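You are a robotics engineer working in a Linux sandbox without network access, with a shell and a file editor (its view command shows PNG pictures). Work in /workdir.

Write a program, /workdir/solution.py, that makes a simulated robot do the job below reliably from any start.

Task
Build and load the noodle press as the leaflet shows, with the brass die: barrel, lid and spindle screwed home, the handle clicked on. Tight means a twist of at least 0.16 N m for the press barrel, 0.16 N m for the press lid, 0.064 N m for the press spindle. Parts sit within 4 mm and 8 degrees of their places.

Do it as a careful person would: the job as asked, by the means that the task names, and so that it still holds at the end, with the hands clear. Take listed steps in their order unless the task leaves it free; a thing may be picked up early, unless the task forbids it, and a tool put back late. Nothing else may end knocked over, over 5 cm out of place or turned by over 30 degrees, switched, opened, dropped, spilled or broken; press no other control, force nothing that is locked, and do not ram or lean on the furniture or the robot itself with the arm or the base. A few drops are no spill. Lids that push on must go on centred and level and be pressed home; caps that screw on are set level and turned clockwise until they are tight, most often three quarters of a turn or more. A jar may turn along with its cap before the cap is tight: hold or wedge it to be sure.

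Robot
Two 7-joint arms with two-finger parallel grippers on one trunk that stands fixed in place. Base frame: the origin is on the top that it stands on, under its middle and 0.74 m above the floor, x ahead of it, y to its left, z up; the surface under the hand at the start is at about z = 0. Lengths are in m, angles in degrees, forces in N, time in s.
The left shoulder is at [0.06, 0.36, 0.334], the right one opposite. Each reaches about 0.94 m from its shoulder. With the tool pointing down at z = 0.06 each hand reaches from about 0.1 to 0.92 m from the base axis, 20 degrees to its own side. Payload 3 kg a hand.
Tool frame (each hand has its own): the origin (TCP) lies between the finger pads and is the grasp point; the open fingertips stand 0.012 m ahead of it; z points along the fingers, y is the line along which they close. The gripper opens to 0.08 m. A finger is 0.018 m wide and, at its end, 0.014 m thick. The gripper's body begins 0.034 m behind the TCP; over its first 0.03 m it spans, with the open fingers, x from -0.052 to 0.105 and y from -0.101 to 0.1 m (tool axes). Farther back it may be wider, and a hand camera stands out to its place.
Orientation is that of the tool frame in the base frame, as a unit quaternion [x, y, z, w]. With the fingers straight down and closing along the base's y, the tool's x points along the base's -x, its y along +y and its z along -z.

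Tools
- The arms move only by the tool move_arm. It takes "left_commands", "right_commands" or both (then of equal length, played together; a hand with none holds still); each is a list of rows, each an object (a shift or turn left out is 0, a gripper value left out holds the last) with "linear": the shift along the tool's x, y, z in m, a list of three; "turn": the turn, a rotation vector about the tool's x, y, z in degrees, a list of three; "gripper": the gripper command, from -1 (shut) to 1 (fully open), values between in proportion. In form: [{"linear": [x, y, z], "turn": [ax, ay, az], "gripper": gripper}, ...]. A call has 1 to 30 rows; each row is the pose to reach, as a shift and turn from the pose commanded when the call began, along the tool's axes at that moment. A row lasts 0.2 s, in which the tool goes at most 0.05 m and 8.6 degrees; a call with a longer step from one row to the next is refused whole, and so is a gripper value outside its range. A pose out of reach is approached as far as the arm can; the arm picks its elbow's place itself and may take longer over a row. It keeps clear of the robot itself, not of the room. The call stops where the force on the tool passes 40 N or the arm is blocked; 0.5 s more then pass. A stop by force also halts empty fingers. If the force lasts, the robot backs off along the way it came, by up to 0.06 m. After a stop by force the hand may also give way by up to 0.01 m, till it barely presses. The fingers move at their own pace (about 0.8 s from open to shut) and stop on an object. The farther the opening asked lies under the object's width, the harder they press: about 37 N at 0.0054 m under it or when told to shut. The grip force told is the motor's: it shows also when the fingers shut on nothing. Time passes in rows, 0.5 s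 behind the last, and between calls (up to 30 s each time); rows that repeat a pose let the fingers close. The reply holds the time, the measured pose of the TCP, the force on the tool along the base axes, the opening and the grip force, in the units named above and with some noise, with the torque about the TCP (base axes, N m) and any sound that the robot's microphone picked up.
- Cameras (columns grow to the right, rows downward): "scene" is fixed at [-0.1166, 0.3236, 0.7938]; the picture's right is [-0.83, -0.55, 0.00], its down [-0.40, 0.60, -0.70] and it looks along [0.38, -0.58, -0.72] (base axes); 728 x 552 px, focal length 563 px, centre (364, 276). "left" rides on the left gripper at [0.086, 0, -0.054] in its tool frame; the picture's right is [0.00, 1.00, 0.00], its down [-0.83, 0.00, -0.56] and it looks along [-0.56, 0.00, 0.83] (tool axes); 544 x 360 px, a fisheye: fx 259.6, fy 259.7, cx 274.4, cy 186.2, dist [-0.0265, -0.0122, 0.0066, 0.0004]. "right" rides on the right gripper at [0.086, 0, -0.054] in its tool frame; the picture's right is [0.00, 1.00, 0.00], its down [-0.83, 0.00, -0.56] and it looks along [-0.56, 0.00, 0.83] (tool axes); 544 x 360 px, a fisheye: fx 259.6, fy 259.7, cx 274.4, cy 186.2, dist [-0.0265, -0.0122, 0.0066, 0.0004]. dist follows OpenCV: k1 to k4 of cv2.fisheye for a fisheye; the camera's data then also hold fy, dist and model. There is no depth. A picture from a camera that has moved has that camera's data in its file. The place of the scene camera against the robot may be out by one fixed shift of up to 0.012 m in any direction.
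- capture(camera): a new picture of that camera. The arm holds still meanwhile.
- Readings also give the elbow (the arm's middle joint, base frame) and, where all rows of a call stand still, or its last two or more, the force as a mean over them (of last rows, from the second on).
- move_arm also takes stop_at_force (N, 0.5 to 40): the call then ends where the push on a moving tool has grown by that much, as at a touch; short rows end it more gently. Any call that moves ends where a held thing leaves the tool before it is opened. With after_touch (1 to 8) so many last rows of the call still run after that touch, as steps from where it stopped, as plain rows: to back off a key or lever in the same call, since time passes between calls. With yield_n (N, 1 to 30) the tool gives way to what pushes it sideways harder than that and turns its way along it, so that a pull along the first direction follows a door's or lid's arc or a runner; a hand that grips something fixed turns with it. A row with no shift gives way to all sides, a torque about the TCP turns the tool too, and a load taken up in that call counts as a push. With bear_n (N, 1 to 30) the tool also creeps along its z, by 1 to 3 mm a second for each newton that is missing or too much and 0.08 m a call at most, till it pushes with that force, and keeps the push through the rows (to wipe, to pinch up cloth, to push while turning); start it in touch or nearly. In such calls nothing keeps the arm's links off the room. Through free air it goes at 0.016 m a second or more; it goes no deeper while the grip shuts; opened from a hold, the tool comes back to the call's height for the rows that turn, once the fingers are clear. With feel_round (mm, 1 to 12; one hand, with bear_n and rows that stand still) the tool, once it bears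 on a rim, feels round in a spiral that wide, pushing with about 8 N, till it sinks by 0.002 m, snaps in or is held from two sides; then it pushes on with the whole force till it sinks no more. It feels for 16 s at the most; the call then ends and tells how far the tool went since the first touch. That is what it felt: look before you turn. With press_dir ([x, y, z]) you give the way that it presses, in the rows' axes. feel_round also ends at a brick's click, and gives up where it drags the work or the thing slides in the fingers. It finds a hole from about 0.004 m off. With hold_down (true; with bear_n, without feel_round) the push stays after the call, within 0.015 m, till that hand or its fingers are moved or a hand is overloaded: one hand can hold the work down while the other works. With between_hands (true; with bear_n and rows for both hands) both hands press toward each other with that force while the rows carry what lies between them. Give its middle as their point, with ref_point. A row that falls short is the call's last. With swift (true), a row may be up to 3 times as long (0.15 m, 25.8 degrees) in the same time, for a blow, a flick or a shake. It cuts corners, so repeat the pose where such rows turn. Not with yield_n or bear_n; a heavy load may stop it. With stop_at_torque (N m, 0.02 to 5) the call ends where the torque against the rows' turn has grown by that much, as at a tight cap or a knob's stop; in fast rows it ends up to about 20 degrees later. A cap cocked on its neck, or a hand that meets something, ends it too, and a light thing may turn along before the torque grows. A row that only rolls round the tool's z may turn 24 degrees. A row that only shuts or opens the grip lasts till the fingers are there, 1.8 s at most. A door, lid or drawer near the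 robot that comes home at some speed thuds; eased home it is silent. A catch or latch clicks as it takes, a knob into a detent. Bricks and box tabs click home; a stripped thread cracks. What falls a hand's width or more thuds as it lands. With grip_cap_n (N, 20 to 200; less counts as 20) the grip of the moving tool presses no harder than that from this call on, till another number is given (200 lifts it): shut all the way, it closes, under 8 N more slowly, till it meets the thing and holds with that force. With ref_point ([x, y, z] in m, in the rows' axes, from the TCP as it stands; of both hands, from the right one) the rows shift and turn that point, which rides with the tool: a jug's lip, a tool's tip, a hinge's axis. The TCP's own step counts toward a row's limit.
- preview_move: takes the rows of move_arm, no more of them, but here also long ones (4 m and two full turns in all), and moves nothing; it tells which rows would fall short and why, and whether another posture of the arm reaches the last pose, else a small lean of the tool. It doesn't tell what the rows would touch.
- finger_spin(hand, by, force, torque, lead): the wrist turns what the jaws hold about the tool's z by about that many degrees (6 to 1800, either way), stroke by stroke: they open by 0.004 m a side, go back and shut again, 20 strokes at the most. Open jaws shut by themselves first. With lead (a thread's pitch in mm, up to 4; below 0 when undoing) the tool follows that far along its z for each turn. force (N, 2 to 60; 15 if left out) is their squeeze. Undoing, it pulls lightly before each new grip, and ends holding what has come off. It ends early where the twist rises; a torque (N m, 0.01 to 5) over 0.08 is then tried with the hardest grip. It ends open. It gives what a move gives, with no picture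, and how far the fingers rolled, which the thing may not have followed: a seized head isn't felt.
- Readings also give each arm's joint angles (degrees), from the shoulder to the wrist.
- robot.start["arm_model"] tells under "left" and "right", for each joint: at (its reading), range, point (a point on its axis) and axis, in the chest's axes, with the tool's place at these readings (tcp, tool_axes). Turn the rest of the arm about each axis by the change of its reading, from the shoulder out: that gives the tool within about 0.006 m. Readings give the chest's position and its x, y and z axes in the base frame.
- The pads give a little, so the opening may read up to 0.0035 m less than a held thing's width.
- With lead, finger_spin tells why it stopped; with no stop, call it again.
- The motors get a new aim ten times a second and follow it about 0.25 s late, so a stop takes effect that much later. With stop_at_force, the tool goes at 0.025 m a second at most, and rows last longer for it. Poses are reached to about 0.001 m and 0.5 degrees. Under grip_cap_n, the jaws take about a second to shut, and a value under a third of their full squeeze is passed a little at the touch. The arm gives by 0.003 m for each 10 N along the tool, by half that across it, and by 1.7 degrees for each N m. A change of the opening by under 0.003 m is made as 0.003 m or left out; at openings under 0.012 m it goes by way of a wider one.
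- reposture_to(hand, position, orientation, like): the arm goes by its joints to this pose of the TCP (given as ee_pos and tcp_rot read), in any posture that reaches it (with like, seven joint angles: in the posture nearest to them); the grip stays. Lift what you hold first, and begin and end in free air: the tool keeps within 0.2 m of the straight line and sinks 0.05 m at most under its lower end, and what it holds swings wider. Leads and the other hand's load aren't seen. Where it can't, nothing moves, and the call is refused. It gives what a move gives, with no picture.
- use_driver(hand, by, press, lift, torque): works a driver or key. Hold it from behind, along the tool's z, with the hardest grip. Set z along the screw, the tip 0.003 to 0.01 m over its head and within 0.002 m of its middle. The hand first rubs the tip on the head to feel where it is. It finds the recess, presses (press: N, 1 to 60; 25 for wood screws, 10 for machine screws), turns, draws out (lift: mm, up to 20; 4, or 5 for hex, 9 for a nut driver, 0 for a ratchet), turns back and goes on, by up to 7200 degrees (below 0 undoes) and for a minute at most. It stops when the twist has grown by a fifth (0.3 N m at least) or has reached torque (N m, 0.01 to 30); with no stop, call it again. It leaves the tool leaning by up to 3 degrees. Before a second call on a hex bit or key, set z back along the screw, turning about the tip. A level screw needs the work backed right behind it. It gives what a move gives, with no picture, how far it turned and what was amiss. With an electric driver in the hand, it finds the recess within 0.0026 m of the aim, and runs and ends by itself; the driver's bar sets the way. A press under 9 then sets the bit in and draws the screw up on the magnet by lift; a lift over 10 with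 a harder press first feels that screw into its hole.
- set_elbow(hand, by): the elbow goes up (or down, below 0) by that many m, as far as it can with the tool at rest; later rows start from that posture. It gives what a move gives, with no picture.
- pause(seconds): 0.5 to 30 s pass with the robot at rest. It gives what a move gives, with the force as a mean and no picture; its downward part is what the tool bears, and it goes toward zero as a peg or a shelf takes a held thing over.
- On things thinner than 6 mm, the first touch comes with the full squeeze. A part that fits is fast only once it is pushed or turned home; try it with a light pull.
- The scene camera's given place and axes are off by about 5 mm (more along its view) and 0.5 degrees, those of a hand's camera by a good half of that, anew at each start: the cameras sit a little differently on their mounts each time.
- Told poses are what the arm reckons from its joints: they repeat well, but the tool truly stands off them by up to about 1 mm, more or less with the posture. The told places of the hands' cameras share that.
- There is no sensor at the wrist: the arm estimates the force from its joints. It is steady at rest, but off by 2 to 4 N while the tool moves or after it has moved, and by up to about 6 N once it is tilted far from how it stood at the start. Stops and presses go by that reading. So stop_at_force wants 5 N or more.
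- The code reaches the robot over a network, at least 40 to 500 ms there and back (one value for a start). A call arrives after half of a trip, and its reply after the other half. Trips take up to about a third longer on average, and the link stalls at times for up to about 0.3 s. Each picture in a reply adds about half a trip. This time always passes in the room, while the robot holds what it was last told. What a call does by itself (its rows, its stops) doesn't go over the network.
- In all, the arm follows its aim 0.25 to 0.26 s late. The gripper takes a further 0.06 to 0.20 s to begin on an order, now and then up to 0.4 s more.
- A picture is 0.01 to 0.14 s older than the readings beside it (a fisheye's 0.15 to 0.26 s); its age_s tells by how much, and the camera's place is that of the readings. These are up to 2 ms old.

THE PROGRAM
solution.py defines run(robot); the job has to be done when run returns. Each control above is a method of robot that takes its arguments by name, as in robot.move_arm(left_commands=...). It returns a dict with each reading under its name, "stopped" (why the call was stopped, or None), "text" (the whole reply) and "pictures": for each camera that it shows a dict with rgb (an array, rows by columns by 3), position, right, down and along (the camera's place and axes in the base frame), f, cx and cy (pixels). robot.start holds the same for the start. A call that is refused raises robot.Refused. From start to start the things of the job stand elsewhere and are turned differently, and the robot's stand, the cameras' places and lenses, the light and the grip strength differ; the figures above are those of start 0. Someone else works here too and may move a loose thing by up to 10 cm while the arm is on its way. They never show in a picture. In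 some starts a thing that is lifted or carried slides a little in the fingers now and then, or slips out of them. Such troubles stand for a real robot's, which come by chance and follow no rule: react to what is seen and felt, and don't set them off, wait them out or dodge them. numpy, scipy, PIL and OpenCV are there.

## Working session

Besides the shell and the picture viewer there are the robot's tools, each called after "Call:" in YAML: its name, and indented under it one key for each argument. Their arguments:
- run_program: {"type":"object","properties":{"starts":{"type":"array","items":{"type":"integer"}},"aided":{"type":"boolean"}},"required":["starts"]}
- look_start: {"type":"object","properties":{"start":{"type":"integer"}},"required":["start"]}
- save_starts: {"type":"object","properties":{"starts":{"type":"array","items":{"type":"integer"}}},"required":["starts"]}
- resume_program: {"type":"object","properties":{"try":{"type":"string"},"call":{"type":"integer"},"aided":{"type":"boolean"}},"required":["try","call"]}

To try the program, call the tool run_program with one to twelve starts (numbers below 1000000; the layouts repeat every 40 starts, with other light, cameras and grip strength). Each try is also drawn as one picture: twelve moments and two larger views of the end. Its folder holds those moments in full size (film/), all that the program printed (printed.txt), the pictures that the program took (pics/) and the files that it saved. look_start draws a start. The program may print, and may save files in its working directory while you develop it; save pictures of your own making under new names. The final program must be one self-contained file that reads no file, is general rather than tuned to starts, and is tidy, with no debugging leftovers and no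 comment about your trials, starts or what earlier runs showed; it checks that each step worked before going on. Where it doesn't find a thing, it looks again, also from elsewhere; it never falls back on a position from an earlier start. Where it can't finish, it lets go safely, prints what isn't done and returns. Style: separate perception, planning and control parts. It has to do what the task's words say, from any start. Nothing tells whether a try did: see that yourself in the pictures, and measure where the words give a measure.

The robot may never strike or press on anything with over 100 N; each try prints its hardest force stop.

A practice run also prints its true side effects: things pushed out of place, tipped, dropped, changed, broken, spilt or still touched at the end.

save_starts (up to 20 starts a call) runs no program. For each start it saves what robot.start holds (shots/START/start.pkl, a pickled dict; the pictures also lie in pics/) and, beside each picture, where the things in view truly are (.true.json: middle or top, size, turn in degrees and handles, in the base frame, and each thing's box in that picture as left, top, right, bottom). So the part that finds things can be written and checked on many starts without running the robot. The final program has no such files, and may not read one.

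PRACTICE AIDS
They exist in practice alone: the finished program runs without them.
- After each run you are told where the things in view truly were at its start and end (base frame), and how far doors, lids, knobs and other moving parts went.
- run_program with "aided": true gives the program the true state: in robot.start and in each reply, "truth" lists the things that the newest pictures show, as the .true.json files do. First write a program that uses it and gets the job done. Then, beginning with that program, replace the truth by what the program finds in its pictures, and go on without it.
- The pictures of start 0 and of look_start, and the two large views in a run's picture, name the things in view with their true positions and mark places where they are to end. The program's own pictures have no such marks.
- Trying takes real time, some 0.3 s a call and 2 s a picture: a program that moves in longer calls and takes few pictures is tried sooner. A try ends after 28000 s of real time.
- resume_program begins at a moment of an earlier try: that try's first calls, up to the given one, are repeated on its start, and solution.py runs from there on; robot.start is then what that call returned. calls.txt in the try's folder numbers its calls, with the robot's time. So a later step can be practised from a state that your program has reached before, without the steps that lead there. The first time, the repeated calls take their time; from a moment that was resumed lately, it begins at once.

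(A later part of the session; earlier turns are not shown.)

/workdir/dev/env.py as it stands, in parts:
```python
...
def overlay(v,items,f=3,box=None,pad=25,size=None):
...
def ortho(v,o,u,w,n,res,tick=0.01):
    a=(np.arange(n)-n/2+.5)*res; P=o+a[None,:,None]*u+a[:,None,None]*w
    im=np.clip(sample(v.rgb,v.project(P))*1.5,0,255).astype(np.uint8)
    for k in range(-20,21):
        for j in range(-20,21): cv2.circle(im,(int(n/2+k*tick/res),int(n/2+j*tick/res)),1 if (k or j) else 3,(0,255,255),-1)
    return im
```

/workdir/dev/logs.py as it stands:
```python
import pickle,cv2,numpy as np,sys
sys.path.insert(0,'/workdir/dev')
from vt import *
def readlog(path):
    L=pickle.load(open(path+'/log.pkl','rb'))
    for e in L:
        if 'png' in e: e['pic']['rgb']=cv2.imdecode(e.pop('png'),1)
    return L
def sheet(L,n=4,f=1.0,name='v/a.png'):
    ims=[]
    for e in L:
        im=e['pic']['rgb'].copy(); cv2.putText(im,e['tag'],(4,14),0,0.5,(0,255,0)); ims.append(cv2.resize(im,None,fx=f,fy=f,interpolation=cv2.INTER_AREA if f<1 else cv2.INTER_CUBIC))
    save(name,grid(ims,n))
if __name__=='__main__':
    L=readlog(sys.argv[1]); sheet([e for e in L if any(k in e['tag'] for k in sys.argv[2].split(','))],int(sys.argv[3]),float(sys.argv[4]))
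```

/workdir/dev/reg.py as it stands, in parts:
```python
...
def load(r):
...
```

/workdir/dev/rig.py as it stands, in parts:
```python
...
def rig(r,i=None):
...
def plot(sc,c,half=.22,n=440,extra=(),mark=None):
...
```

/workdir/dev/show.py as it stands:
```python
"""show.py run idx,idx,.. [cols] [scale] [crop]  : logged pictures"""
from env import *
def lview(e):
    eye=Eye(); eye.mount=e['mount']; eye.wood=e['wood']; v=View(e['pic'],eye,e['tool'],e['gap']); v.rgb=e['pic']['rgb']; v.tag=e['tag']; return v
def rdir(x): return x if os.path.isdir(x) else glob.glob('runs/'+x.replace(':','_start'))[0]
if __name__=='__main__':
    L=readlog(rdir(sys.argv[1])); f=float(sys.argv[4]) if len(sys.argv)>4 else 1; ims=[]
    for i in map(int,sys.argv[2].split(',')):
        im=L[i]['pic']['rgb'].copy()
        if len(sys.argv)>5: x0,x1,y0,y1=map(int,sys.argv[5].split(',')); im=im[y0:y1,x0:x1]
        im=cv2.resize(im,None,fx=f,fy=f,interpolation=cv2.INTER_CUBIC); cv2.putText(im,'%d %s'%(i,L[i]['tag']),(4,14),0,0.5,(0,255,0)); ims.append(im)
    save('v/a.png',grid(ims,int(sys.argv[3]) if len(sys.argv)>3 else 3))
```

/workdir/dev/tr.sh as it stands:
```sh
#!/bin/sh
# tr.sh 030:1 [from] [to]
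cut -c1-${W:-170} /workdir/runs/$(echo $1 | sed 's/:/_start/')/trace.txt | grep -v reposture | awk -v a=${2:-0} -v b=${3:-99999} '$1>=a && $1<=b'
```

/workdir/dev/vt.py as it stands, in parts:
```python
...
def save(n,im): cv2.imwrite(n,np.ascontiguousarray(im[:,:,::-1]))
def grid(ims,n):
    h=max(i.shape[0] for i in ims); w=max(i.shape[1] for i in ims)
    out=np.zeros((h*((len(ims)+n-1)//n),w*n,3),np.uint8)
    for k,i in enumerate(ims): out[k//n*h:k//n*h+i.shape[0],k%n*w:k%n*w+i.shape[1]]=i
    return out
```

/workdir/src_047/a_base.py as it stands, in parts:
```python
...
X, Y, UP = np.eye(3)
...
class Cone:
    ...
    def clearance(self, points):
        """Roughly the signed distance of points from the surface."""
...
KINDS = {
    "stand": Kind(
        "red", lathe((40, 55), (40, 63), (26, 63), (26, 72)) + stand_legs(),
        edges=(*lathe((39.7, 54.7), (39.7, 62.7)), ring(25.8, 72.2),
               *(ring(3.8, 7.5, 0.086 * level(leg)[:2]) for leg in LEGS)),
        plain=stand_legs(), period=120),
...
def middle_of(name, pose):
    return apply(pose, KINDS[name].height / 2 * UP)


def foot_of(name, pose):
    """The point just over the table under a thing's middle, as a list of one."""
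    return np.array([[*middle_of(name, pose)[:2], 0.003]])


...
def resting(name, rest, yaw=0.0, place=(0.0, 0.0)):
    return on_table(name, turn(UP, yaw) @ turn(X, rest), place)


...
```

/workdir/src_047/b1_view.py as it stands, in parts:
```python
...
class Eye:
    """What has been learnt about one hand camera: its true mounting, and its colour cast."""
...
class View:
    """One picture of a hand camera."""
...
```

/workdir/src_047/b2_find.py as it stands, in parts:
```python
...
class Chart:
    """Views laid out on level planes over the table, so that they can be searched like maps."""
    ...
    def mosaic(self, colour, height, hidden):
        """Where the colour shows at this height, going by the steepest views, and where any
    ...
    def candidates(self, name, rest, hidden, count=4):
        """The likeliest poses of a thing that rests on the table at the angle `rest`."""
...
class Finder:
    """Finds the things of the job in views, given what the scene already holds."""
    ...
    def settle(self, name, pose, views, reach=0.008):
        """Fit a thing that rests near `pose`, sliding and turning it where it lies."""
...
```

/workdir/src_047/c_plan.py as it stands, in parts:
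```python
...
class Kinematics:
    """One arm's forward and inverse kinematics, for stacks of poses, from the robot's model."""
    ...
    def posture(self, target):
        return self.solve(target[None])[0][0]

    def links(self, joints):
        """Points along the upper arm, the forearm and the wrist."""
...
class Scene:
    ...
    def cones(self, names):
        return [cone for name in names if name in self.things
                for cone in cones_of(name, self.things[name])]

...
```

```bash
cd /workdir && ls runs/047_start45 runs/047_start45/film | head -40; W=230 dev/tr.sh 047:45 160 260 | head -30; cat > /tmp/a.py <<'E'
import sys; sys.path.insert(0,'/workdir/dev')
from rig import *
sc,pl=rig('047:45')
im=plot(sc,(0.4,0.0),half=.7,n=700,extra=[np.array([[0.54,0.261,0.178]])])
import glob
f=sorted(glob.glob('runs/047_start45/film/*'))
a=cv2.imread(f[0])[...,::-1]; b=cv2.imread(f[1])[...,::-1]
print(a.shape)
h=700
a=cv2.resize(a,None,fx=h/a.shape[0],fy=h/a.shape[0])
save('v/a.png',np.hstack([im,a]))
E
python3 /tmp/a.py; cat dev/env.py
```

```text
runs/047_start45:
calls.txt
film
film.png
log.pkl
pics
printed.txt
solution.py
trace.txt

runs/047_start45/film:
00_0s.png
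01_70s.png
02_129s.png
03_215s.png
04_337s.png
05_536s.png
06_891s.png
07_1108s.png
08_1363s.png
09_1684s.png
10_2078s.png
11_2475s.png
 163.3    move_arm stopped in row 14 (left hand): the arm was blocked (hand on something outsi  
 163.3 TROUBLE the left arm did not get through: stopped in row 14 (left hand): the arm was blocked (hand on something outside); the commanded pose is now 
 163.3 RECOVER die [0.54, 0.261, 0.178]
 166.8    move_arm stopped in row 7 (left hand): the arm was blocked; the commanded pose is no  
 166.8 TROUBLE the left arm did not get through: stopped in row 7 (left hand): the arm was blocked; the commanded pose is now the measured one
 166.8 RECOVER die [0.539, 0.254, 0.267]
 167.7    move_arm stopped in row 2 (left hand): the arm was blocked (hand on something outsid  
 169.7    move_arm stopped in row 6 (left hand): the arm was blocked (hand on something outsid  
 169.7 TROUBLE the left arm did not get through: stopped in row 6 (left hand): the arm was blocked (hand on something outside); the commanded pose is now t
 169.7 RECOVER die [0.536, 0.244, 0.262]
 180.5  slide 20 0.51 [-1.9, 0.0, 1.2] 3.0 deg err [-1.4, -1.1, -0.8] tilt 3/3 (before err [-0.3, -0.0, 0.4] tilt 0/3)
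 185.8   feel False to 0.0183 at [249.7, -261.1, 18.4] part z 0.0004 [0.8, 0.3, 1.0]
 197.2  see 22 die 0.75 True err [2.3, -1.1, 0.0] tilt 0/0
 197.2  plan die left press lean 0->0 open 0.062 cost 1.5 cpu 0.3
 203.4  see 23 die 0.73 True err [1.2, -1.7, 0.0] tilt 0/0
 213.3  gripped 24 0.42/1.00 moved [1.4, -0.0, 0.0] 0.0 deg err [0.3, 0.3, 0.0] tilt 0/0 gap 0.0430 
 218.8  slide 25 0.50 [-0.9, 0.0, 0.8] 0.1 deg err [-1.0, -1.7, -0.4] tilt 0/0 (before err [-0.8, -0.8, 0.4] tilt 0/0)
 223.4   feel True to 0.0797 at [311.1, -109.4, 89.1] part z 0.0712 [-1.2, -1.1, 2.3]
 230.9    move_arm stopped in row 1 (left hand): it sank and bears again, or is held from two sides; the commanded pose is now the measured one  
 230.9   round [-0.8, -1.1, -3.9] [310.3, -110.5, 85.2] part z 0.0673 [-0.7, 1.2, 1.3]
 247.3   feel False to 0.0900 at [311.5, -111.3, 93.2]  [-1.2, 2.5, 8.5]
 250.1  on_press 26 0.72/0.96 moved [-0.0, 0.0, -1.4] 0.0 deg err [1.5, -0.8, 1.4] tilt 0/0 gap 0.0559 
 250.1 FIT barrel
 250.1  plan barrel left press lean 30->63 open 0.069 cost 2.5 cpu 0.9
 255.5  see 27 barrel 0.34 True err [2.2, -2.0, 0.7] tilt 93/93
(400, 640, 3)
import sys,glob,time,pickle,os
sys.path.insert(0,'/workdir/dev')
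from logs import readlog,save,grid
exec(''.join(open(f).read() for f in sorted(glob.glob('/workdir/src/*.py'))))
np.set_printoptions(precision=4,suppress=True,linewidth=170)
RUNS=sorted(glob.glob('runs/026_*')+glob.glob('runs/027_*'))
NAMES={'brass vermicelli die':'die','rice dough roll':'dough','press piston':'piston','press barrel':'barrel','press lid':'lid','press spindle':'spindle','press handle':'handle','dough saucer':'saucer','spindle block':'block','steel ribbon die':'ribbon','leaflet':'leaflet'}
HT=dict(die=.014,dough=.06,piston=.024,barrel=.092,lid=.037,spindle=.1,handle=.023,saucer=.014,block=.03,ribbon=.014,leaflet=.265)
def true_pose(n,t):
    R=turn(UP,t['yaw'])@turn(Y,t['tilt']) if t['tilt']>45 else turn(UP,t['yaw'])
    return frame(np.array(t['centre'])-R[:,2]*HT[n]/2,R)
def truth(es):
    T={}
    for e in es:
        for t in e['truth']:
            if t['name'] in NAMES: T[NAMES[t['name']]]=true_pose(NAMES[t['name']],t)
    if 'ribbon' in T: T['stand']=frame((T['ribbon'][0,3]+.05,T['ribbon'][1,3]-.24,0))
    return T
def mkview(e,eyes):
    v=View(e['pic'],eyes[e['arm']],e['tool'],e['gap']); v.rgb=e['pic']['rgb']; v.tag=e['tag']; return v
def set_wood(eyes,L):
    for a,eye in eyes.items():
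        vs=[mkview(e,eyes) for e in L if e['tag']=='survey' and e['arm']==a]
        G=box_points(np.linspace(.15,.5,30),np.linspace(-.6,.5,80),(0,))
        eye.wood=np.median(np.vstack([sample(v.chroma,v.project(G))[sample(v.free,v.project(G))>.99] for v in vs]),0)
def overlay(v,items,f=3,box=None,pad=25,size=None):
    im=cv2.resize(v.rgb,None,fx=f,fy=f,interpolation=cv2.INTER_CUBIC); allp=[]
    im=np.clip(im*(110/max(np.median(v.rgb),60)),0,255).astype(np.uint8)
    cs,_=cv2.findContours(cv2.resize(v.free,None,fx=f,fy=f).round().astype(np.uint8),cv2.RETR_LIST,cv2.CHAIN_APPROX_NONE); cv2.drawContours(im,cs,-1,(255,0,255),1)
    for j,(n,pose) in enumerate(items):
        E=Edges(v,n,pose,3); allp.append(E.pixels)
        for u,w in E.pixels: cv2.circle(im,(int(round((u+.5)*f-.5)),int(round((w+.5)*f-.5))),1,[(0,255,0),(0,255,255),(255,255,0)][j%3],-1)
    if size:
        c=(allp[0].mean(0) if len(allp[0]) else np.array([272,180]))*f; im=cv2.getRectSubPix(im,(size,size),tuple(map(float,c)))
    cv2.putText(im,v.tag,(3,13),0,.45,(255,255,255))
    return im
def prepared(r):
    L=readlog(r); eyes={a:Eye() for a in('left','right')}; set_wood(eyes,L); T=truth(L[:8]); S={}
    for a in eyes:
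        vs=[mkview(e,eyes) for e in L if e['tag']=='stand' and e['arm']==a]
        if len(vs)>=3: S[a]=calibrate(eyes[a],T['stand'],vs)[0]
    return L,eyes,T,S
def ortho(v,o,u,w,n,res,tick=0.01):
    a=(np.arange(n)-n/2+.5)*res; P=o+a[None,:,None]*u+a[:,None,None]*w
    im=np.clip(sample(v.rgb,v.project(P))*1.5,0,255).astype(np.uint8)
    for k in range(-20,21):
        for j in range(-20,21): cv2.circle(im,(int(n/2+k*tick/res),int(n/2+j*tick/res)),1 if (k or j) else 3,(0,255,255),-1)
    return im
```

View /workdir/v/a.png

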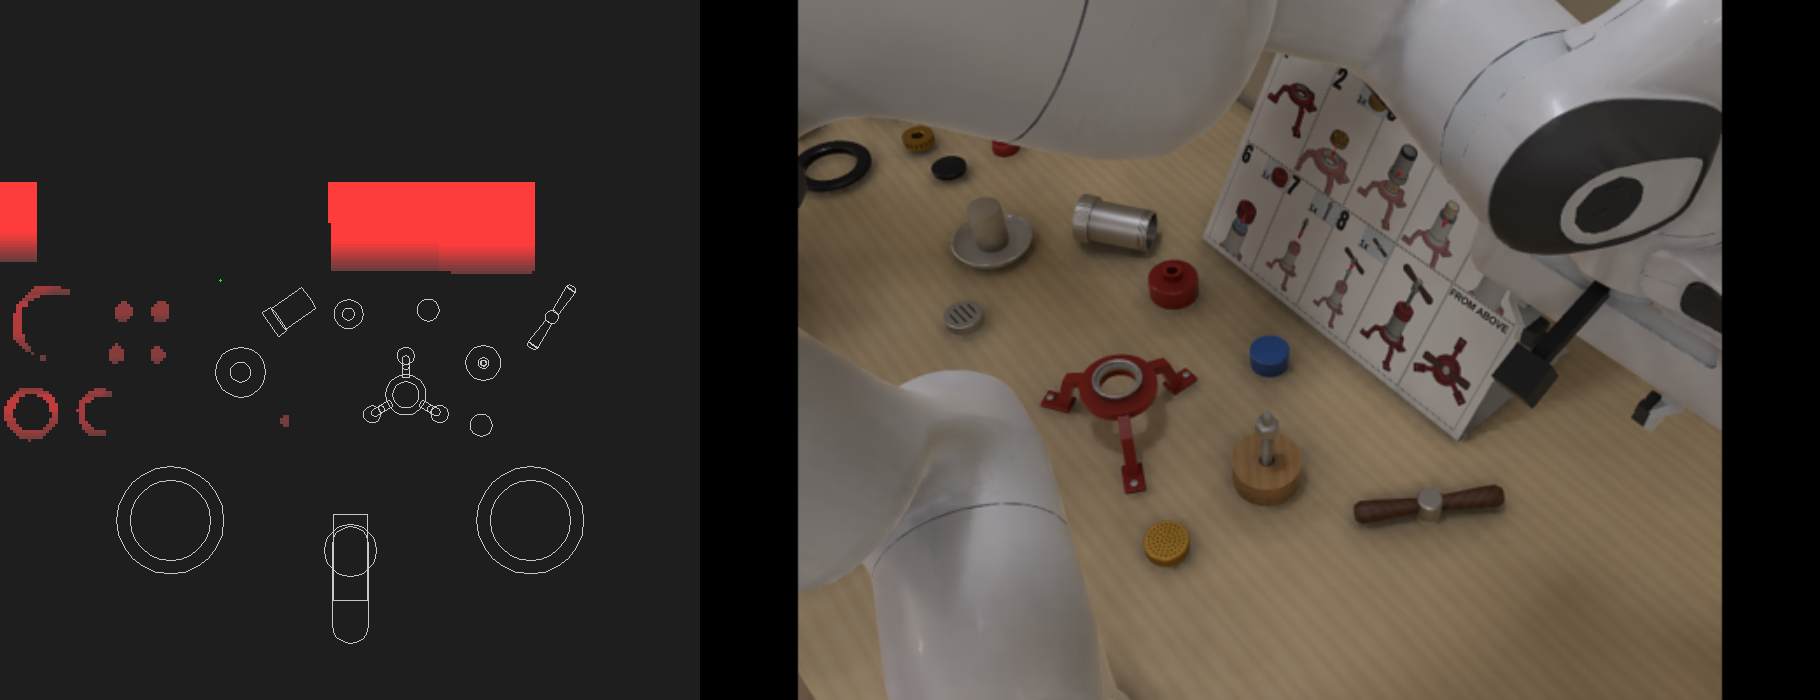

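```bash
cd /workdir && grep -n "" runs/047_start45/calls.txt | awk '{print substr($0,1,200)}' | grep -E " 16[0-9]\.| 15[5-9]\." | head; python3 dev/show.py 047:45 0,1,2,3,16,17 3 1; cat runs/047_start45/printed.txt | head -5
```

```text
84:84 159.8 s move_arm
85:85 163.3 s move_arm
86:86 164.5 s move_arm
87:87 164.8 s preview_move
88:88 166.8 s move_arm
89:89 167.7 s move_arm
90:90 167.9 s preview_move
91:91 169.7 s move_arm
Trying again, as the left arm did not get through: stopped in row 14 (left hand): the arm was blocked (hand on something outside); the commanded pose is now the measured one.
Trying again, as the left arm did not get through: stopped in row 7 (left hand): the arm was blocked; the commanded pose is now the measured one.
Trying again, as the left arm did not get through: stopped in row 6 (left hand): the arm was blocked (hand on something outside); the commanded pose is now the measured one.
Trying again, as the barrel slipped out of the fingers.
Trying again, as the dough slipped out of the fingers.
```

View /workdir/v/a.png

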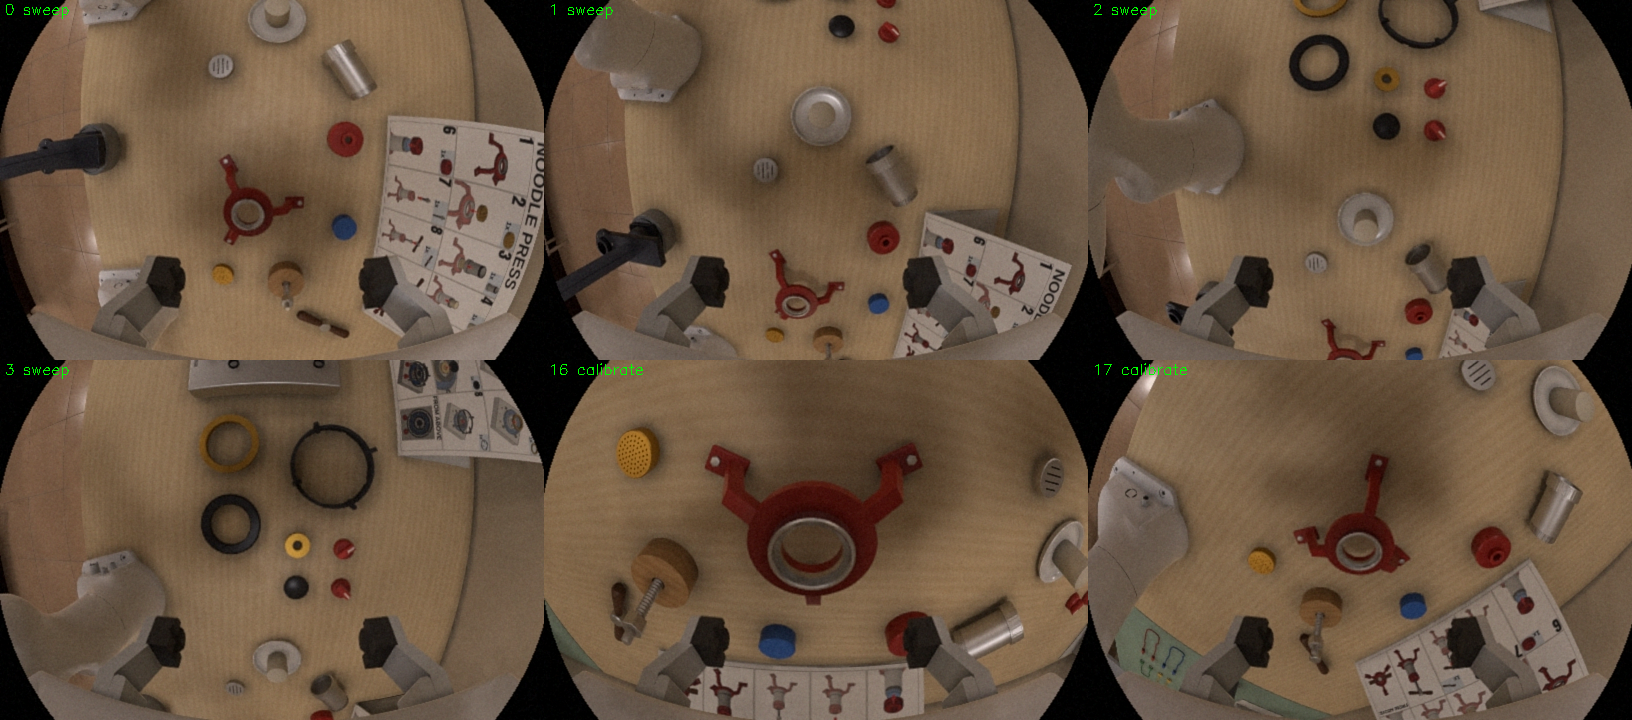

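```bash
cd /workdir && cat > /tmp/a.py <<'E'
import sys; sys.path.insert(0,'/workdir/dev')
from show import *
for r in sorted(glob.glob('runs/046_*')+glob.glob('runs/047_*')+glob.glob('runs/045_*')):
    if not os.path.isdir(r): continue
    L=readlog(r); n=next(j for j,e in enumerate(L) if not e['tag'].startswith('sweep')); vs=[]
    for e in L[:n]:
        eye=Eye(); eye.wood=[x for x in L[n:] if x['arm']==e['arm']][0]['wood']; vs.append(View(e['pic'],eye,e['tool'],e['gap']))
    ch=Chart(vs,(0.8,0),(0.25,0.75))
    wood,known=ch.mosaic('wood',0.0,())
    out=[]
    for y in(-.6,.2,.35,.5):
        j=int((y+.75)/.003); w=ndimage.uniform_filter1d(wood[:,j-5:j+5].mean(1),3)
        k=np.flatnonzero(w>.5); out.append(0.55+0.003*k[-1] if len(k) else 0)
    print(r,np.round(out,3))
E
python3 /tmp/a.py; sed -n 84,86p runs/047_start45/calls.txt; ls runs/047_start45/pics | head -3
```

```text
runs/045_start11 [0.997 0.    1.051 0.994]
runs/045_start12 [0.979 1.051 1.051 0.991]
runs/045_start13 [0.994 1.051 1.051 1.021]
runs/045_start14 [0.994 1.048 1.051 0.973]
runs/045_start15 [0.892 1.051 1.051 0.994]
runs/045_start16 [0.997 1.051 1.051 1.015]
runs/046_start1 [0.982 0.55  1.051 0.994]
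runs/046_start10 [0.    0.55  0.    0.991]
runs/046_start16 [0.994 1.051 1.051 1.006]
runs/046_start17 [0.994 0.562 1.051 1.006]
runs/046_start18 [0.    0.574 1.051 0.994]
runs/046_start3 [0.994 1.051 1.051 1.006]
runs/046_start5 [0.994 1.051 1.051 1.018]
runs/047_start41 [0.    0.    1.051 0.994]
runs/047_start45 [0.997 1.051 1.051 1.021]
runs/047_start53 [0.994 1.051 1.051 1.018]
runs/047_start58 [0.    0.568 1.051 0.994]
84 159.8 s move_arm
85 163.3 s move_arm
86 164.5 s move_arm
000_left.json
000_left.png
000_right.json
```

```bash
cd /workdir && cat > /tmp/a.py <<'E'
import sys; sys.path.insert(0,'/workdir/dev')
from show import *
ims=[]
for r in ['runs/047_start45','runs/046_start10','runs/046_start3','runs/047_start58']:
    L=readlog(r)
    for i in (1,2):
        v=lview(L[i])
        ims.append(ortho(v,np.array([.7,.2,0]),-Y,-X,400,.002,.1))
save('v/a.png',grid(ims,4))
E
python3 /tmp/a.py
```

```text
(no output)
```

View /workdir/v/a.png

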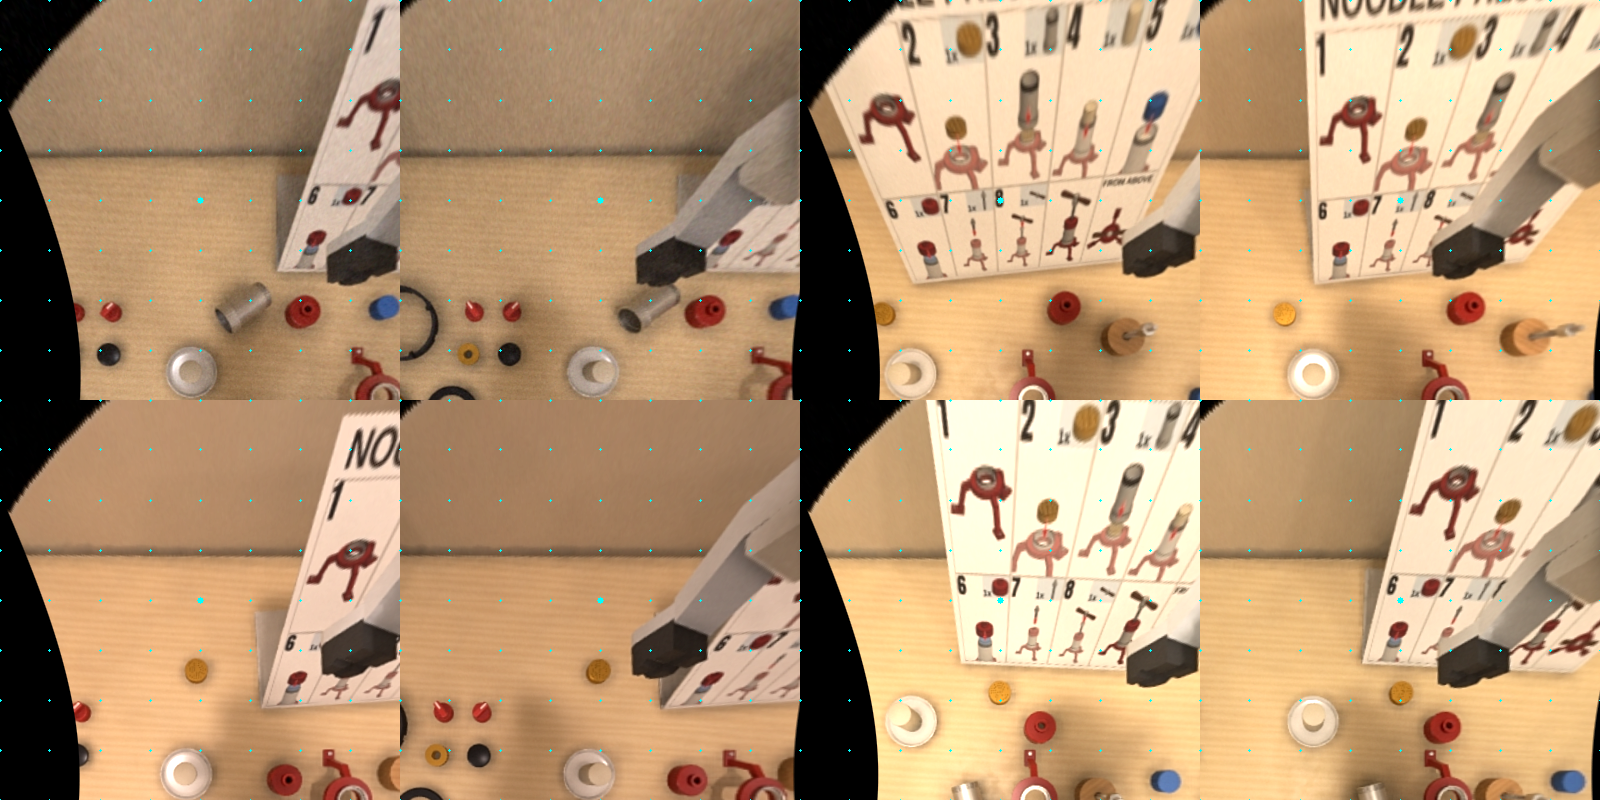

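```bash
cd /workdir && cut -c1-260 runs/047_start53/trace.txt | awk '$1>=1180 && $1<=1460' | head -50
```

```text
1204.0    finger_spin   464.0
1204.9    elbow [27.0, -22.0, 24.0, 153.0, 12.0, 48.0, -21.0] -> [27.0, -22.0, 24.0, 153.0, 12.0, 48.0, -21.0]
1204.9   spin right False [310.2, -59.8, 249.1]
1229.6    finger_spin the twist at the wrist rose to the torque asked for  154.0
1230.5    elbow [31.0, -21.0, 20.0, 154.0, 10.0, 47.0, -32.0] -> [31.0, -21.0, 20.0, 154.0, 10.0, 47.0, -32.0]
1230.5   spin right True [309.9, -60.1, 247.1]
1233.1  on_press 82 0.50/0.90 moved [-0.0, -0.0, 0.2] 14.5 deg err [-0.2, 1.5, -0.2] tilt 0/0 yaw 75/174.0 gap 0.0361 
1233.1 FIT handle
1233.1  plan handle NONE
1233.1  shove handle left top [249.0, -404.9, 35.5] [89.5, 44.7, 0.0] lean 0 swing -180 cpu 5.5
1267.9   feel True to 0.0235 at [248.2, -405.5, 35.3]  [-1.9, -1.5, 1.5]
1272.9   wipe [337.5, -360.8, 33.3] [-2.8, -0.4, 3.8]
1285.2  see 84 handle 0.69 True err [-0.2, 1.3, -0.5] tilt 0/0 yaw 56/55.0
1285.2  plan handle left press lean 0->0 open 0.044 cost 1.9 cpu 0.1
1294.0  see 85 handle 0.71 True err [-0.8, 0.6, -0.5] tilt 0/0 yaw 56/55.0
1302.8  gripped 86 0.20/1.00 moved [-0.7, -0.0, 0.0] 0.0 deg err [0.1, -0.1, -0.5] tilt 0/0 yaw 56/55.0 gap 0.0255 
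1308.7    move_arm stopped in row 13 (left hand): the held thing left the tool; the commanded   
1312.0 TROUBLE the handle slipped out of the fingers
1312.0 RECOVER handle [0.31, -0.418, 0.105]
1330.0  see 88 handle 0.70 True err [-0.4, 1.2, -0.5] tilt 0/0 yaw 76/76.0
1330.0  plan handle left press lean 30->30 open 0.044 cost 2.6 cpu 0.1
1338.1  see 89 handle 0.61 True err [-0.1, 1.3, -0.5] tilt 0/0 yaw 76/76.0
1341.6    move_arm stopped in row 4 (left hand): the arm was blocked (forearm on something out  
1341.6 TROUBLE the left arm did not get through: stopped in row 4 (left hand): the arm was blocked (forearm on something outside); the commanded pose is no
1341.6 RECOVER handle [0.288, -0.454, 0.074]
1354.7  see 91 handle 0.66 True err [0.4, 2.3, -0.5] tilt 0/0 yaw 76/76.0
1354.7  plan handle left press lean 30->30 open 0.044 cost 4.6 cpu 0.1
1363.9  see 92 handle 0.61 True err [-0.3, 1.5, -0.5] tilt 0/0 yaw 76/76.0
1368.9    move_arm stopped in row 4 (left hand): the arm was blocked (forearm on something out  
1368.9 TROUBLE the left arm did not get through: stopped in row 4 (left hand): the arm was blocked (forearm on something outside); the commanded pose is no
1368.9 RECOVER handle [0.287, -0.452, 0.069]
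1382.0  see 94 handle 0.66 True err [0.4, 2.0, -0.5] tilt 0/0 yaw 76/76.0
1382.0  plan handle right press lean 30->30 open 0.044 cost 4.8 cpu 0.1
1405.7  see 95 handle 0.76 True err [0.0, 0.3, -0.5] tilt 0/0 yaw 76/76.0
1415.8  gripped 96 0.62/1.00 moved [-0.3, 0.0, -0.2] 0.0 deg err [-0.1, -0.0, -0.5] tilt 0/0 yaw 76/76.0 gap 0.0251 
1427.1  slide 97 0.71 [0.1, 0.0, -0.1] 0.1 deg err [0.1, -0.1, -0.3] tilt 0/0 yaw -90/-90.0 (before err [0.1, -0.1, -0.4] tilt 0/0 yaw -90/-90.0)
1435.5   feel True to 0.2665 at [309.9, -58.6, 272.6] part z 0.2541 [2.2, -4.2, 3.2]
1456.8    move_arm stopped in row 15 (right hand): the force on the tool changed by as much as snap 
1456.8   feel True to 0.2500 at [310.1, -59.0, 269.0]  [-0.7, -1.6, 1.9]
1459.8   feel True to 0.2750 at [309.8, -59.1, 269.1]  [0.6, -0.5, -0.2]
```

```bash
cd /workdir && cat > /tmp/a.py <<'E'
import sys; sys.path.insert(0,'/workdir/dev')
from rig import *
rows=[]
for r in sorted(glob.glob('runs/046_*')+glob.glob('runs/047_*')+glob.glob('runs/045_*')):
    if not os.path.isdir(r): continue
    k=int(r.split('start')[1]); st=pickle.load(open('shots/%d/start.pkl'%(k%20),'rb')); K={n:Kinematics(st,n) for n in('left','right')}
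    L=pickle.load(open(r+'/log.pkl','rb'))
    for i,e in enumerate(L):
        kin=K[e['arm']]; q=kin.posture(e['tool']); a=kin.links(q[None])[0]; b=kin.links(e['joints'][None])[0]
        rows.append((a[5,2]-b[5,2],a[3,2]-b[3,2],np.linalg.norm(a[5]-b[5]),b[5,2],b[6,2],e['joints'][2],r[5:],i,e['tag'],e['arm'],np.round(e['tool'][:3,3],2),np.round(e['joints'])))
rows.sort(key=lambda x:-x[0])
print(len(rows),np.percentile([x[0] for x in rows],[50,90,99]),np.percentile([abs(x[5]) for x in rows],[50,90,99]))
for x in rows[:14]: print(np.round(x[:6],3),*x[6:])
print()
rows.sort(key=lambda x:x[3])
for x in rows[:14]: print(np.round(x[:6],3),*x[6:])
E
python3 /tmp/a.py
```

```text
1473 [0.0007 0.0061 0.0206] [19.6   35.88  54.956]
[ 0.082  0.098  0.167  0.332  0.266 54.5  ] 047_start58 81 seating lid left [ 0.44 -0.09  0.07] [-15.  57.  54. 127. -21.   7. -64.]
[ 0.073  0.072  0.153  0.311  0.245 44.2  ] 047_start41 65 seating lid left [ 0.48 -0.2   0.07] [  5.  60.  44. 109. -34.   1. -32.]
[ 0.072  0.108  0.124  0.314  0.282 66.4  ] 045_start15 28 seating barrel right [0.26 0.19 0.17] [   6.   76.   66.   89.    4.   87. -112.]
[ 0.045  0.064  0.096  0.312  0.275 54.8  ] 045_start12 24 seating barrel right [0.21 0.14 0.14] [  22.   72.   55.   78.    0.  111. -127.]
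[ 0.031  0.047  0.106  0.363  0.295 45.3  ] 047_start58 76 close_on lid left [ 0.39 -0.02  0.02] [  -3.   49.   45.  118.  -18.   51. -127.]
[ 0.03   0.045  0.081  0.284  0.25  47.7  ] 047_start53 89 confirm handle left [ 0.28 -0.45  0.08] [ 45.  77.  48.  61. -44.  33. -19.]
[ 0.029  0.042  0.079  0.287  0.251 45.8  ] 047_start53 92 confirm handle left [ 0.29 -0.45  0.08] [ 45.  76.  46.  62. -41.  32. -20.]
[  0.028   0.07    0.141   0.551   0.558 -38.1  ] 047_start45 274 sweep handle left [0.35 0.5  0.36] [ 36. -62. -38. 154. -53.  91. -70.]
[ 0.028  0.042  0.099  0.411  0.35  51.   ] 047_start58 75 confirm lid left [ 0.39 -0.02  0.08] [  -7.   42.   51.  120.  -14.   56. -128.]
[  0.028   0.07    0.14    0.551   0.558 -37.8  ] 047_start45 162 sweep handle left [0.35 0.5  0.36] [ 36. -62. -38. 154. -53.  91. -69.]
[  0.027   0.069   0.14    0.551   0.557 -37.7  ] 047_start45 218 sweep handle left [0.35 0.5  0.36] [ 36. -63. -38. 154. -53.  91. -69.]
[  0.027   0.069   0.139   0.552   0.558 -37.8  ] 047_start45 106 sweep handle left [0.35 0.5  0.36] [ 36. -62. -38. 154. -52.  91. -69.]
[ 0.021  0.042  0.097  0.447  0.395 56.1  ] 045_start15 11 calibrate  right [0.26 0.19 0.14] [ 17.  39.  56. 117. -44.  48. -82.]
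[ 0.021  0.031  0.082  0.327  0.271 35.5  ] 046_start1 23 close_on barrel right [0.34 0.29 0.03] [ 34.  59.  36.  90. -26.  36. -55.]

[ 0.014  0.028  0.046  0.282  0.253 43.2  ] 047_start53 86 close_on handle left [ 0.31 -0.38  0.02] [ 50.  78.  43.  52. -48.  64. -38.]
[ 0.001  0.006  0.019  0.284  0.235 12.7  ] 047_start45 66 close_on spindle right [0.59 0.26 0.02] [ 42.  67.  13.  66. -56.  32.  75.]
[ 0.03   0.045  0.081  0.284  0.25  47.7  ] 047_start53 89 confirm handle left [ 0.28 -0.45  0.08] [ 45.  77.  48.  61. -44.  33. -19.]
[ 0.029  0.042  0.079  0.287  0.251 45.8  ] 047_start53 92 confirm handle left [ 0.29 -0.45  0.08] [ 45.  76.  46.  62. -41.  32. -20.]
[ 0.013  0.011  0.052  0.289  0.23  22.7  ] 047_start58 23 close_on die left [ 0.5  -0.29  0.02] [ 37.  63.  23.  80.   4.  16. -49.]
[ 0.018  0.018  0.062  0.293  0.236 28.9  ] 045_start13 45 close_on handle left [ 0.25 -0.39  0.02] [ 51.  64.  29.  81.   2.  23. -64.]
[ 0.003  0.005  0.023  0.304  0.263 16.   ] 046_start17 44 close_on handle left [ 0.28 -0.37  0.02] [ 63.  67.  16.  61. -18.  54.  18.]
[ 0.073  0.072  0.153  0.311  0.245 44.2  ] 047_start41 65 seating lid left [ 0.48 -0.2   0.07] [  5.  60.  44. 109. -34.   1. -32.]
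[ 0.045  0.064  0.096  0.312  0.275 54.8  ] 045_start12 24 seating barrel right [0.21 0.14 0.14] [  22.   72.   55.   78.    0.  111. -127.]
[ 0.005  0.011  0.034  0.313  0.272 22.9  ] 046_start3 36 close_on piston left [ 0.39 -0.32  0.02] [ 50.  66.  23.  65. -26.  54. -30.]
[ 0.072  0.108  0.124  0.314  0.282 66.4  ] 045_start15 28 seating barrel right [0.26 0.19 0.17] [   6.   76.   66.   89.    4.   87. -112.]
[ 0.     0.003  0.015  0.314  0.266 11.5  ] 047_start53 57 close_on piston right [0.5  0.14 0.02] [ 51.  62.  12.  70. -48.  82. -37.]
[ 0.007  0.012  0.05   0.321  0.263 21.3  ] 047_start45 32 close_on barrel left [ 0.3  -0.35  0.03] [ 53.  58.  21.  85. -22.  28. -11.]
[ 0.003  0.006  0.02   0.323  0.295 19.8  ] 046_start10 34 close_on dough right [0.35 0.37 0.06] [ 58.  69.  20.  52. -21.  63. -45.]
```

```bash
cd /workdir && W=200 dev/tr.sh 047:41 | grep -n "barrel" | head -24; cat > /tmp/a.py <<'E'
import sys; sys.path.insert(0,'/workdir/dev')
from rig import *
from show import lview
sc,pl=rig('047:41',28); L=readlog('runs/047_start41'); vs=[lview(L[i]) for i in(28,29)]
F=Finder(sc); t=[t for t in L[28]['truth'] if t['name']=='press barrel'][0]; print(t['centre'],t['tilt'])
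ims=[]
for rest in(0,180):
    s=F.settle('barrel',resting('barrel',rest,0,np.array(t['centre'])),vs); print(rest,s.support,s.fill,s.free,middle_of('barrel',s.pose))
    ims+=[overlay(v,[('barrel',s.pose)],4,size=400) for v in vs]
ch=Chart(vs,t['centre'],(.2,.2))
for rest in KINDS['barrel'].rests:
    for p in ch.candidates('barrel',rest,sc.cones(['saucer','spindle'])):
        s=F.settle('barrel',p,vs); print(rest,middle_of('barrel',p),'%.2f %.2f %.2f'%(s.support,s.fill,s.free),middle_of('barrel',s.pose), sc.clutter.clearance(foot_of('barrel',s.pose)+.06*UP))
save('v/a.png',grid(ims,4))
E
python3 /tmp/a.py; cat src/b1_view.py | sed -n 1,200p
```

```text
21: 281.7 FIT barrel
22: 281.7  plan barrel right press lean 15->78 open 0.069 cost 3.0 cpu 0.5
23: 286.2  see 26 barrel 0.38 True err [0.2, 1.8, 0.7] tilt 93/93
25: 309.1 DROP barrel tilt 17 [540.0, -280.0, 110.7]
26: 313.9 TROUBLE the barrel slipped out of the fingers
27: 313.9 RECOVER barrel [0.537, -0.281, 0.109]
28: 335.0  see 29 barrel 0.29 True err [70.9, 142.5, -18.3] tilt 93/0
29: 335.0  plan barrel NONE
30: 335.0  shove barrel left top [589.6, -120.6, 73.2] [-64.9, 3.8, 0.0] lean 20 swing -270 cpu 3.8
33: 359.3 RECOVER barrel [0.588, -0.122, 0.155]
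34: 372.9  see 31 barrel 0.11 True err [-0.6, -0.8, 0.0] tilt 180/0
35: 372.9  plan barrel left table [0.476, -0.272, 0.03] tilt 93 lean 30->57 open 0.069 cost 2.3 cpu 6.0
36: 385.6  see 32 barrel 0.05 False err [34.0, -80.4, -18.3] tilt 93/0
37: 396.4  see 34 barrel 0.18 True err [2.1, 0.6, 0.0] tilt 0/0
38: 396.4  plan barrel right press lean 0->0 open 0.069 cost 1.5 cpu 0.4
39: 417.6  see 35 barrel 0.18 True err [1.5, 0.9, 0.0] tilt 0/0
[0.519, -0.259, 0.046] 0
0 0.5956280524582077 0.52941436 0.8750225 [ 0.5205 -0.2582  0.046 ]
180 0.48322970314463654 0.51877594 0.80078024 [ 0.5205 -0.2577  0.046 ]
92.7 [ 0.682  -0.126   0.0277] 0.27 0.61 0.96 [ 0.6869 -0.1166  0.0277] [-0.003]
92.7 [ 0.682  -0.126   0.0277] 0.29 0.55 0.96 [ 0.685  -0.1175  0.0277] [-0.003]
92.7 [ 0.58   -0.123   0.0277] 0.50 0.98 0.74 [ 0.5884 -0.1165  0.0277] [-0.003]
92.7 [ 0.58   -0.123   0.0277] 0.51 0.99 0.75 [ 0.5901 -0.1167  0.0277] [-0.003]
92.7 [ 0.52   -0.267   0.0277] 0.10 0.44 0.90 [ 0.5319 -0.262   0.0277] [0.1322]
92.7 [ 0.52   -0.267   0.0277] 0.10 0.46 0.91 [ 0.528  -0.2591  0.0277] [0.1303]
0 [ 0.694 -0.117  0.046] 0.14 0.58 0.86 [ 0.6851 -0.1168  0.046 ] [-0.003]
0 [ 0.517 -0.264  0.046] 0.59 0.53 0.87 [ 0.5207 -0.2582  0.046 ] [0.1315]
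0 [ 0.562 -0.114  0.046] 0.28 0.75 0.63 [ 0.5693 -0.1178  0.046 ] [0.0033]
0 [ 0.595 -0.117  0.046] 0.33 0.84 0.40 [ 0.5877 -0.1167  0.046 ] [-0.003]
180 [ 0.634 -0.15   0.046] 0.23 0.45 0.96 [ 0.6352 -0.1513  0.046 ] [0.0163]
180 [ 0.571 -0.162  0.046] 0.14 0.40 0.75 [ 0.5737 -0.1661  0.046 ] [0.0313]
180 [ 0.544 -0.153  0.046] 0.15 0.41 0.75 [ 0.5436 -0.1494  0.046 ] [0.03]
180 [ 0.547 -0.072  0.046] 0.20 0.51 0.46 [ 0.5369 -0.0657  0.046 ] [0.0345]

# =============================================================================================
# Perception
# =============================================================================================

# A colour is a stretch of the plane of tints (see View.tint): its two ends and its half width.
COLOURS = {
    "wood": ((-0.035, 0.07), (0.025, -0.05), 0.05),
    "red": ((0.35, 0.22), (1.15, 0.10), 0.20),
    "blue": ((-0.30, 0.50), (-0.65, 0.85), 0.16),
    "brass": ((0.12, -0.42), (0.18, -0.95), 0.12),
    "steel": ((-0.05, 0.11), (-0.13, 0.26), 0.055),
    "cream": ((-0.045, 0.065), (-0.065, 0.11), 0.035),
    "walnut": ((0.08, 0.16), (0.26, -0.12), 0.07),
    "beech": ((0.085, -0.04), (0.16, -0.23), 0.045),
}
SHADE_CAST = np.array([-0.075, 0.14], np.float32)


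def likeness(tint, colour):
    """From 0 to 1, how well these tints suit the named colour."""
    start, end, width = (np.array(value, np.float32) for value in COLOURS[colour])
    offset, span = tint - start, end - start
    along = np.clip(offset @ span / (span @ span), 0, 1)
    miss = np.linalg.norm(offset - along[..., None] * span, axis=-1)
    return np.clip(2 - 1.5 * miss / width, 0, 1)


class Eye:
    """What has been learnt about one hand camera: its true mounting, and its colour cast."""

    def __init__(self):
        self.mount = np.eye(4)
        self.wood = np.zeros(2, np.float32)


class View:
    """One picture of a hand camera."""

    def __init__(self, picture, eye, tool, gap):
        axes = np.stack([picture["right"], picture["down"], picture["along"]], axis=1)
        self.told = frame(picture["position"], Rotation.from_matrix(axes).as_matrix())
        self.eye, self.tool, self.gap = eye, tool, gap
        self.focal = np.array([picture["f"], picture["fy"]])
        self.centre = np.array([picture["cx"], picture["cy"]])
        self.lens = np.append(picture["dist"][::-1], 1.0)
        rgb = cv2.GaussianBlur(picture["rgb"].astype(np.float32), (0, 0), 0.7)
        self.chroma = np.log((rgb[..., ::2] + 6) / (rgb[..., 1:2] + 6))
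        self.light = np.log(rgb.mean(axis=2) + 6)
        tone = np.log(rgb + 25)
        self.tone = np.dstack([tone.mean(axis=2), 2.5 * (tone[..., ::2] - tone[..., 1:2])])
        self.free = self.unobstructed()

    @property
    def camera(self):
        return self.told @ self.eye.mount

    @cached_property
    def tint(self):
        """Log red/green and log blue/green, measured from the table's wood to take out the
        camera's colour cast, and without the warm cast that things have in the shade."""
        tint = self.chroma - self.eye.wood
        wood = (np.linalg.norm(tint, axis=2) < 0.05) & (self.free > 0)
        light = self.light - np.median(self.light[wood] if wood.any() else self.light)
        return tint - np.clip(light, -0.4, 0.4)[..., None] * SHADE_CAST

    def project(self, points, camera=None):
        camera = self.camera if camera is None else camera
        local = (points - camera[:3, 3]) @ camera[:3, :3]
        off_axis = np.hypot(local[..., :1], local[..., 1:2]) + 1e-12
        angle = np.minimum(np.arctan2(off_axis, local[..., 2:]), 1.5)
        bent = angle * np.polyval(self.lens, angle ** 2)
        return self.centre + self.focal * bent * local[..., :2] / off_axis

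    def cover(self, clouds, spare=0):
        """A mask of the pixels that convex bodies, given as clouds of points, take up."""
        mask = np.zeros(self.chroma.shape[:2], np.uint8)
        for cloud in clouds:
            hull = cv2.convexHull(self.project(cloud).round().astype(np.int32))
            cv2.fillConvexPoly(mask, hull, 1)
        return cv2.dilate(mask, np.ones((2 * spare + 1,) * 2, np.uint8))

    def unobstructed(self):
        """1 where the picture shows the room, 0 where it shows the hand or the lens's rim."""
        rows, columns = np.indices(self.chroma.shape[:2])
        inside = np.hypot(columns - self.centre[0], rows - self.centre[1]) < 0.99 * self.focal[0]
        bodies = [apply(self.tool, body) for body in finger_bodies(self.gap)]
        bodies += [apply(self.tool, box_points((-0.02, 0.021), (y, y + 0.02), (-0.033, -0.05)))
                   for y in np.arange(-0.1, 0.09, 0.02)]
        return (inside & (self.cover(bodies, spare=3) == 0)).astype(np.float32)


def sample(image, pixels):
    """The image's values at an array of pixel positions; 0 outside it."""
    grid = pixels.reshape(-1, pixels.shape[-2], 2).astype(np.float32)
    return cv2.remap(image, grid, None, cv2.INTER_LINEAR).reshape(pixels.shape[:-1] + image.shape[2:])


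def outline(cones, viewpoint):
    """Points on the rims and flanks of cones as seen from a viewpoint, and the way they run."""
    points, tangents, rims = [], [], set()
    for cone in cones:
        axis, first, second = cone.cross_axes()
        start, end = np.array(cone.start), np.array(cone.end)
        for middle, radius in ((cone.start, cone.start_radius), (cone.end, cone.end_radius)):
            if radius < 0.001 or (middle, radius) in rims:
                continue
            rims.add((middle, radius))
            phi = np.linspace(0, 2 * np.pi, max(12, int(radius * 2000)), endpoint=False)[:, None]
            spokes = np.cos(phi) * first + np.sin(phi) * second
            points.append(middle + radius * spokes)
            tangents.append(np.cross(axis, spokes))
        length, along = np.linalg.norm(end - start), (viewpoint - start) @ axis
        outward = viewpoint - start - along * axis
        radius = cone.start_radius + (cone.end_radius - cone.start_radius) * along / length
        if length > 0.005 and np.linalg.norm(outward) > abs(radius):
            spread = np.degrees(np.arccos(radius / np.linalg.norm(outward)))
            shares = np.linspace(0, 1, int(length / 0.003) + 2)[1:-1, None]
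            for spoke in (turn(axis, way * spread) @ unit(outward) for way in (1, -1)):
                foot, head = start + cone.start_radius * spoke, end + cone.end_radius * spoke
                points.append(foot + shares * (head - foot))
                tangents.append(np.tile(unit(head - foot), (len(shares), 1)))
    return np.vstack(points), np.vstack(tangents)


def in_sight(points, viewpoint, cones):
    """Which points no cone hides from the viewpoint."""
    reach = np.array([0.3, 1, 2, 3.5, 5, 7, 10, 14, 19, 25, 32, 40, 50, 62, 76, 92]) / 1000
    rays = points[:, None] + reach[:, None] * unit(viewpoint - points)[:, None]
    return np.all([cone.clearance(rays).min(axis=1) > -0.0002 for cone in cones], axis=0)


class Edges:
    """The edges that a view shows near the outline of a thing at a supposed pose."""

    def __init__(self, view, name, pose, reach, others=(), by_colour=True):
        self.view, kind = view, KINDS[name]
        viewpoint = apply(np.linalg.inv(pose), view.camera[:3, 3])
        points, tangents = outline(kind.edges or kind.solids, viewpoint)
        pixels = view.project(apply(pose, points))
        along = unit(view.project(apply(pose, points + 1e-4 * tangents)) - pixels)
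        solids = [cone.placed(pose) for cone in (kind.edges or kind.solids) + kind.core] + [*others]
        seen = in_sight(apply(pose, points), view.camera[:3, 3], solids)
        seen &= sample(view.free, pixels) > 0.99
        self.points, self.pixels, along = points[seen], pixels[seen], along[seen]
        self.normals = along[:, ::-1] * (1, -1)
        self.offsets = self.weights = np.zeros((0, 5))
        if seen.any():
            self.search(along, reach, kind.colour if by_colour else None)

    def search(self, along, reach, colour):
        """Note the strongest steps across the outline that have the colour, if any, on a side."""
        steps = np.arange(-np.ceil(reach) - 3, np.ceil(reach) + 3.1, 0.5)
        lines = self.pixels[:, None] + steps[:, None] * self.normals[:, None]
        strips = lines + np.array([-1.5, 0, 1.5])[:, None, None, None] * along[:, None]
        tone = sample(self.view.tone, strips).mean(axis=0)
        tint = sample(self.view.tint, strips).mean(axis=0)
        own = likeness(tint, colour) if colour else np.ones(tint.shape[:-1])
        if colour == "walnut":
            own = np.maximum(own, likeness(tint, "steel"))
        free = sample(self.view.free, lines)
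        slope = np.linalg.norm(tone[:, 4:] - tone[:, :-4], axis=-1)
        before, peak, after = slope[:, 2:-4], slope[:, 3:-3], slope[:, 4:-2]
        weights = peak ** 2 / (peak ** 2 + 0.09 ** 2) * ((peak > before) & (peak >= after))
        weights *= (0.15 + 0.85 * np.maximum(own[:, 10:], own[:, :-10])) * free[:, 5:-5]
        offsets = steps[5:-5] + 0.25 * (before - after) / np.minimum(before - 2 * peak + after, -1e-9)
        best = np.argsort(-weights, axis=1)[:, :5]
        self.offsets = np.take_along_axis(offsets, best, 1)
        self.weights = np.take_along_axis(weights, best, 1)

    def shifts(self, pose, mount=None):
        """How far each outline point moves across the outline if the thing is at `pose`."""
        camera = None if mount is None else self.view.told @ mount
        return np.sum((self.view.project(apply(pose, self.points), camera) - self.pixels)
                      * self.normals, axis=1)


def align(edges, shifts_at, values, reluctance=None):
    """The unknowns, each about -1 to 1, that lay the outlines onto the edges.

    With a `reluctance` to go far, all their combinations are tried first; then the nearest edges
    pull.  Returns the unknowns and the share of the outline that lies on an edge.
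    """
    offsets = np.vstack([each.offsets for each in edges])
    weights = np.vstack([each.weights for each in edges])
    count, blur = len(values), 2.0
    if len(offsets) < 12:
        return values, 0.0
    slopes = np.stack([shifts_at(values + 0.01 * way) - shifts_at(values) for way in np.eye(count)], 1) * 100
    if reluctance:
        ticks = np.linspace(-1, 1, int(min(3000 ** (1 / count), 25)) | 1)
        trials = np.stack(np.meshgrid(*[ticks] * count), -1).reshape(-1, count)
        blur = max(1.0, 0.6 * (ticks[1] - ticks[0]) * np.median(np.linalg.norm(slopes, axis=1)))
        bins = np.arange(-40, 41) * blur / 2
        pull = np.max(weights[..., None] * np.exp(-0.5 * ((offsets[..., None] - bins) / blur) ** 2), 1)
        index = np.clip(np.rint(trials @ slopes.T * 2 / blur).astype(int) + 40, 0, 80)
        scores = pull[np.arange(len(pull)), index].mean(axis=1)
        values = trials[np.argmax(scores * (1 - reluctance * np.linalg.norm(trials, axis=1)))]
    rows = np.arange(len(offsets))
    for width in np.geomspace(blur, 0.8, 7):
```

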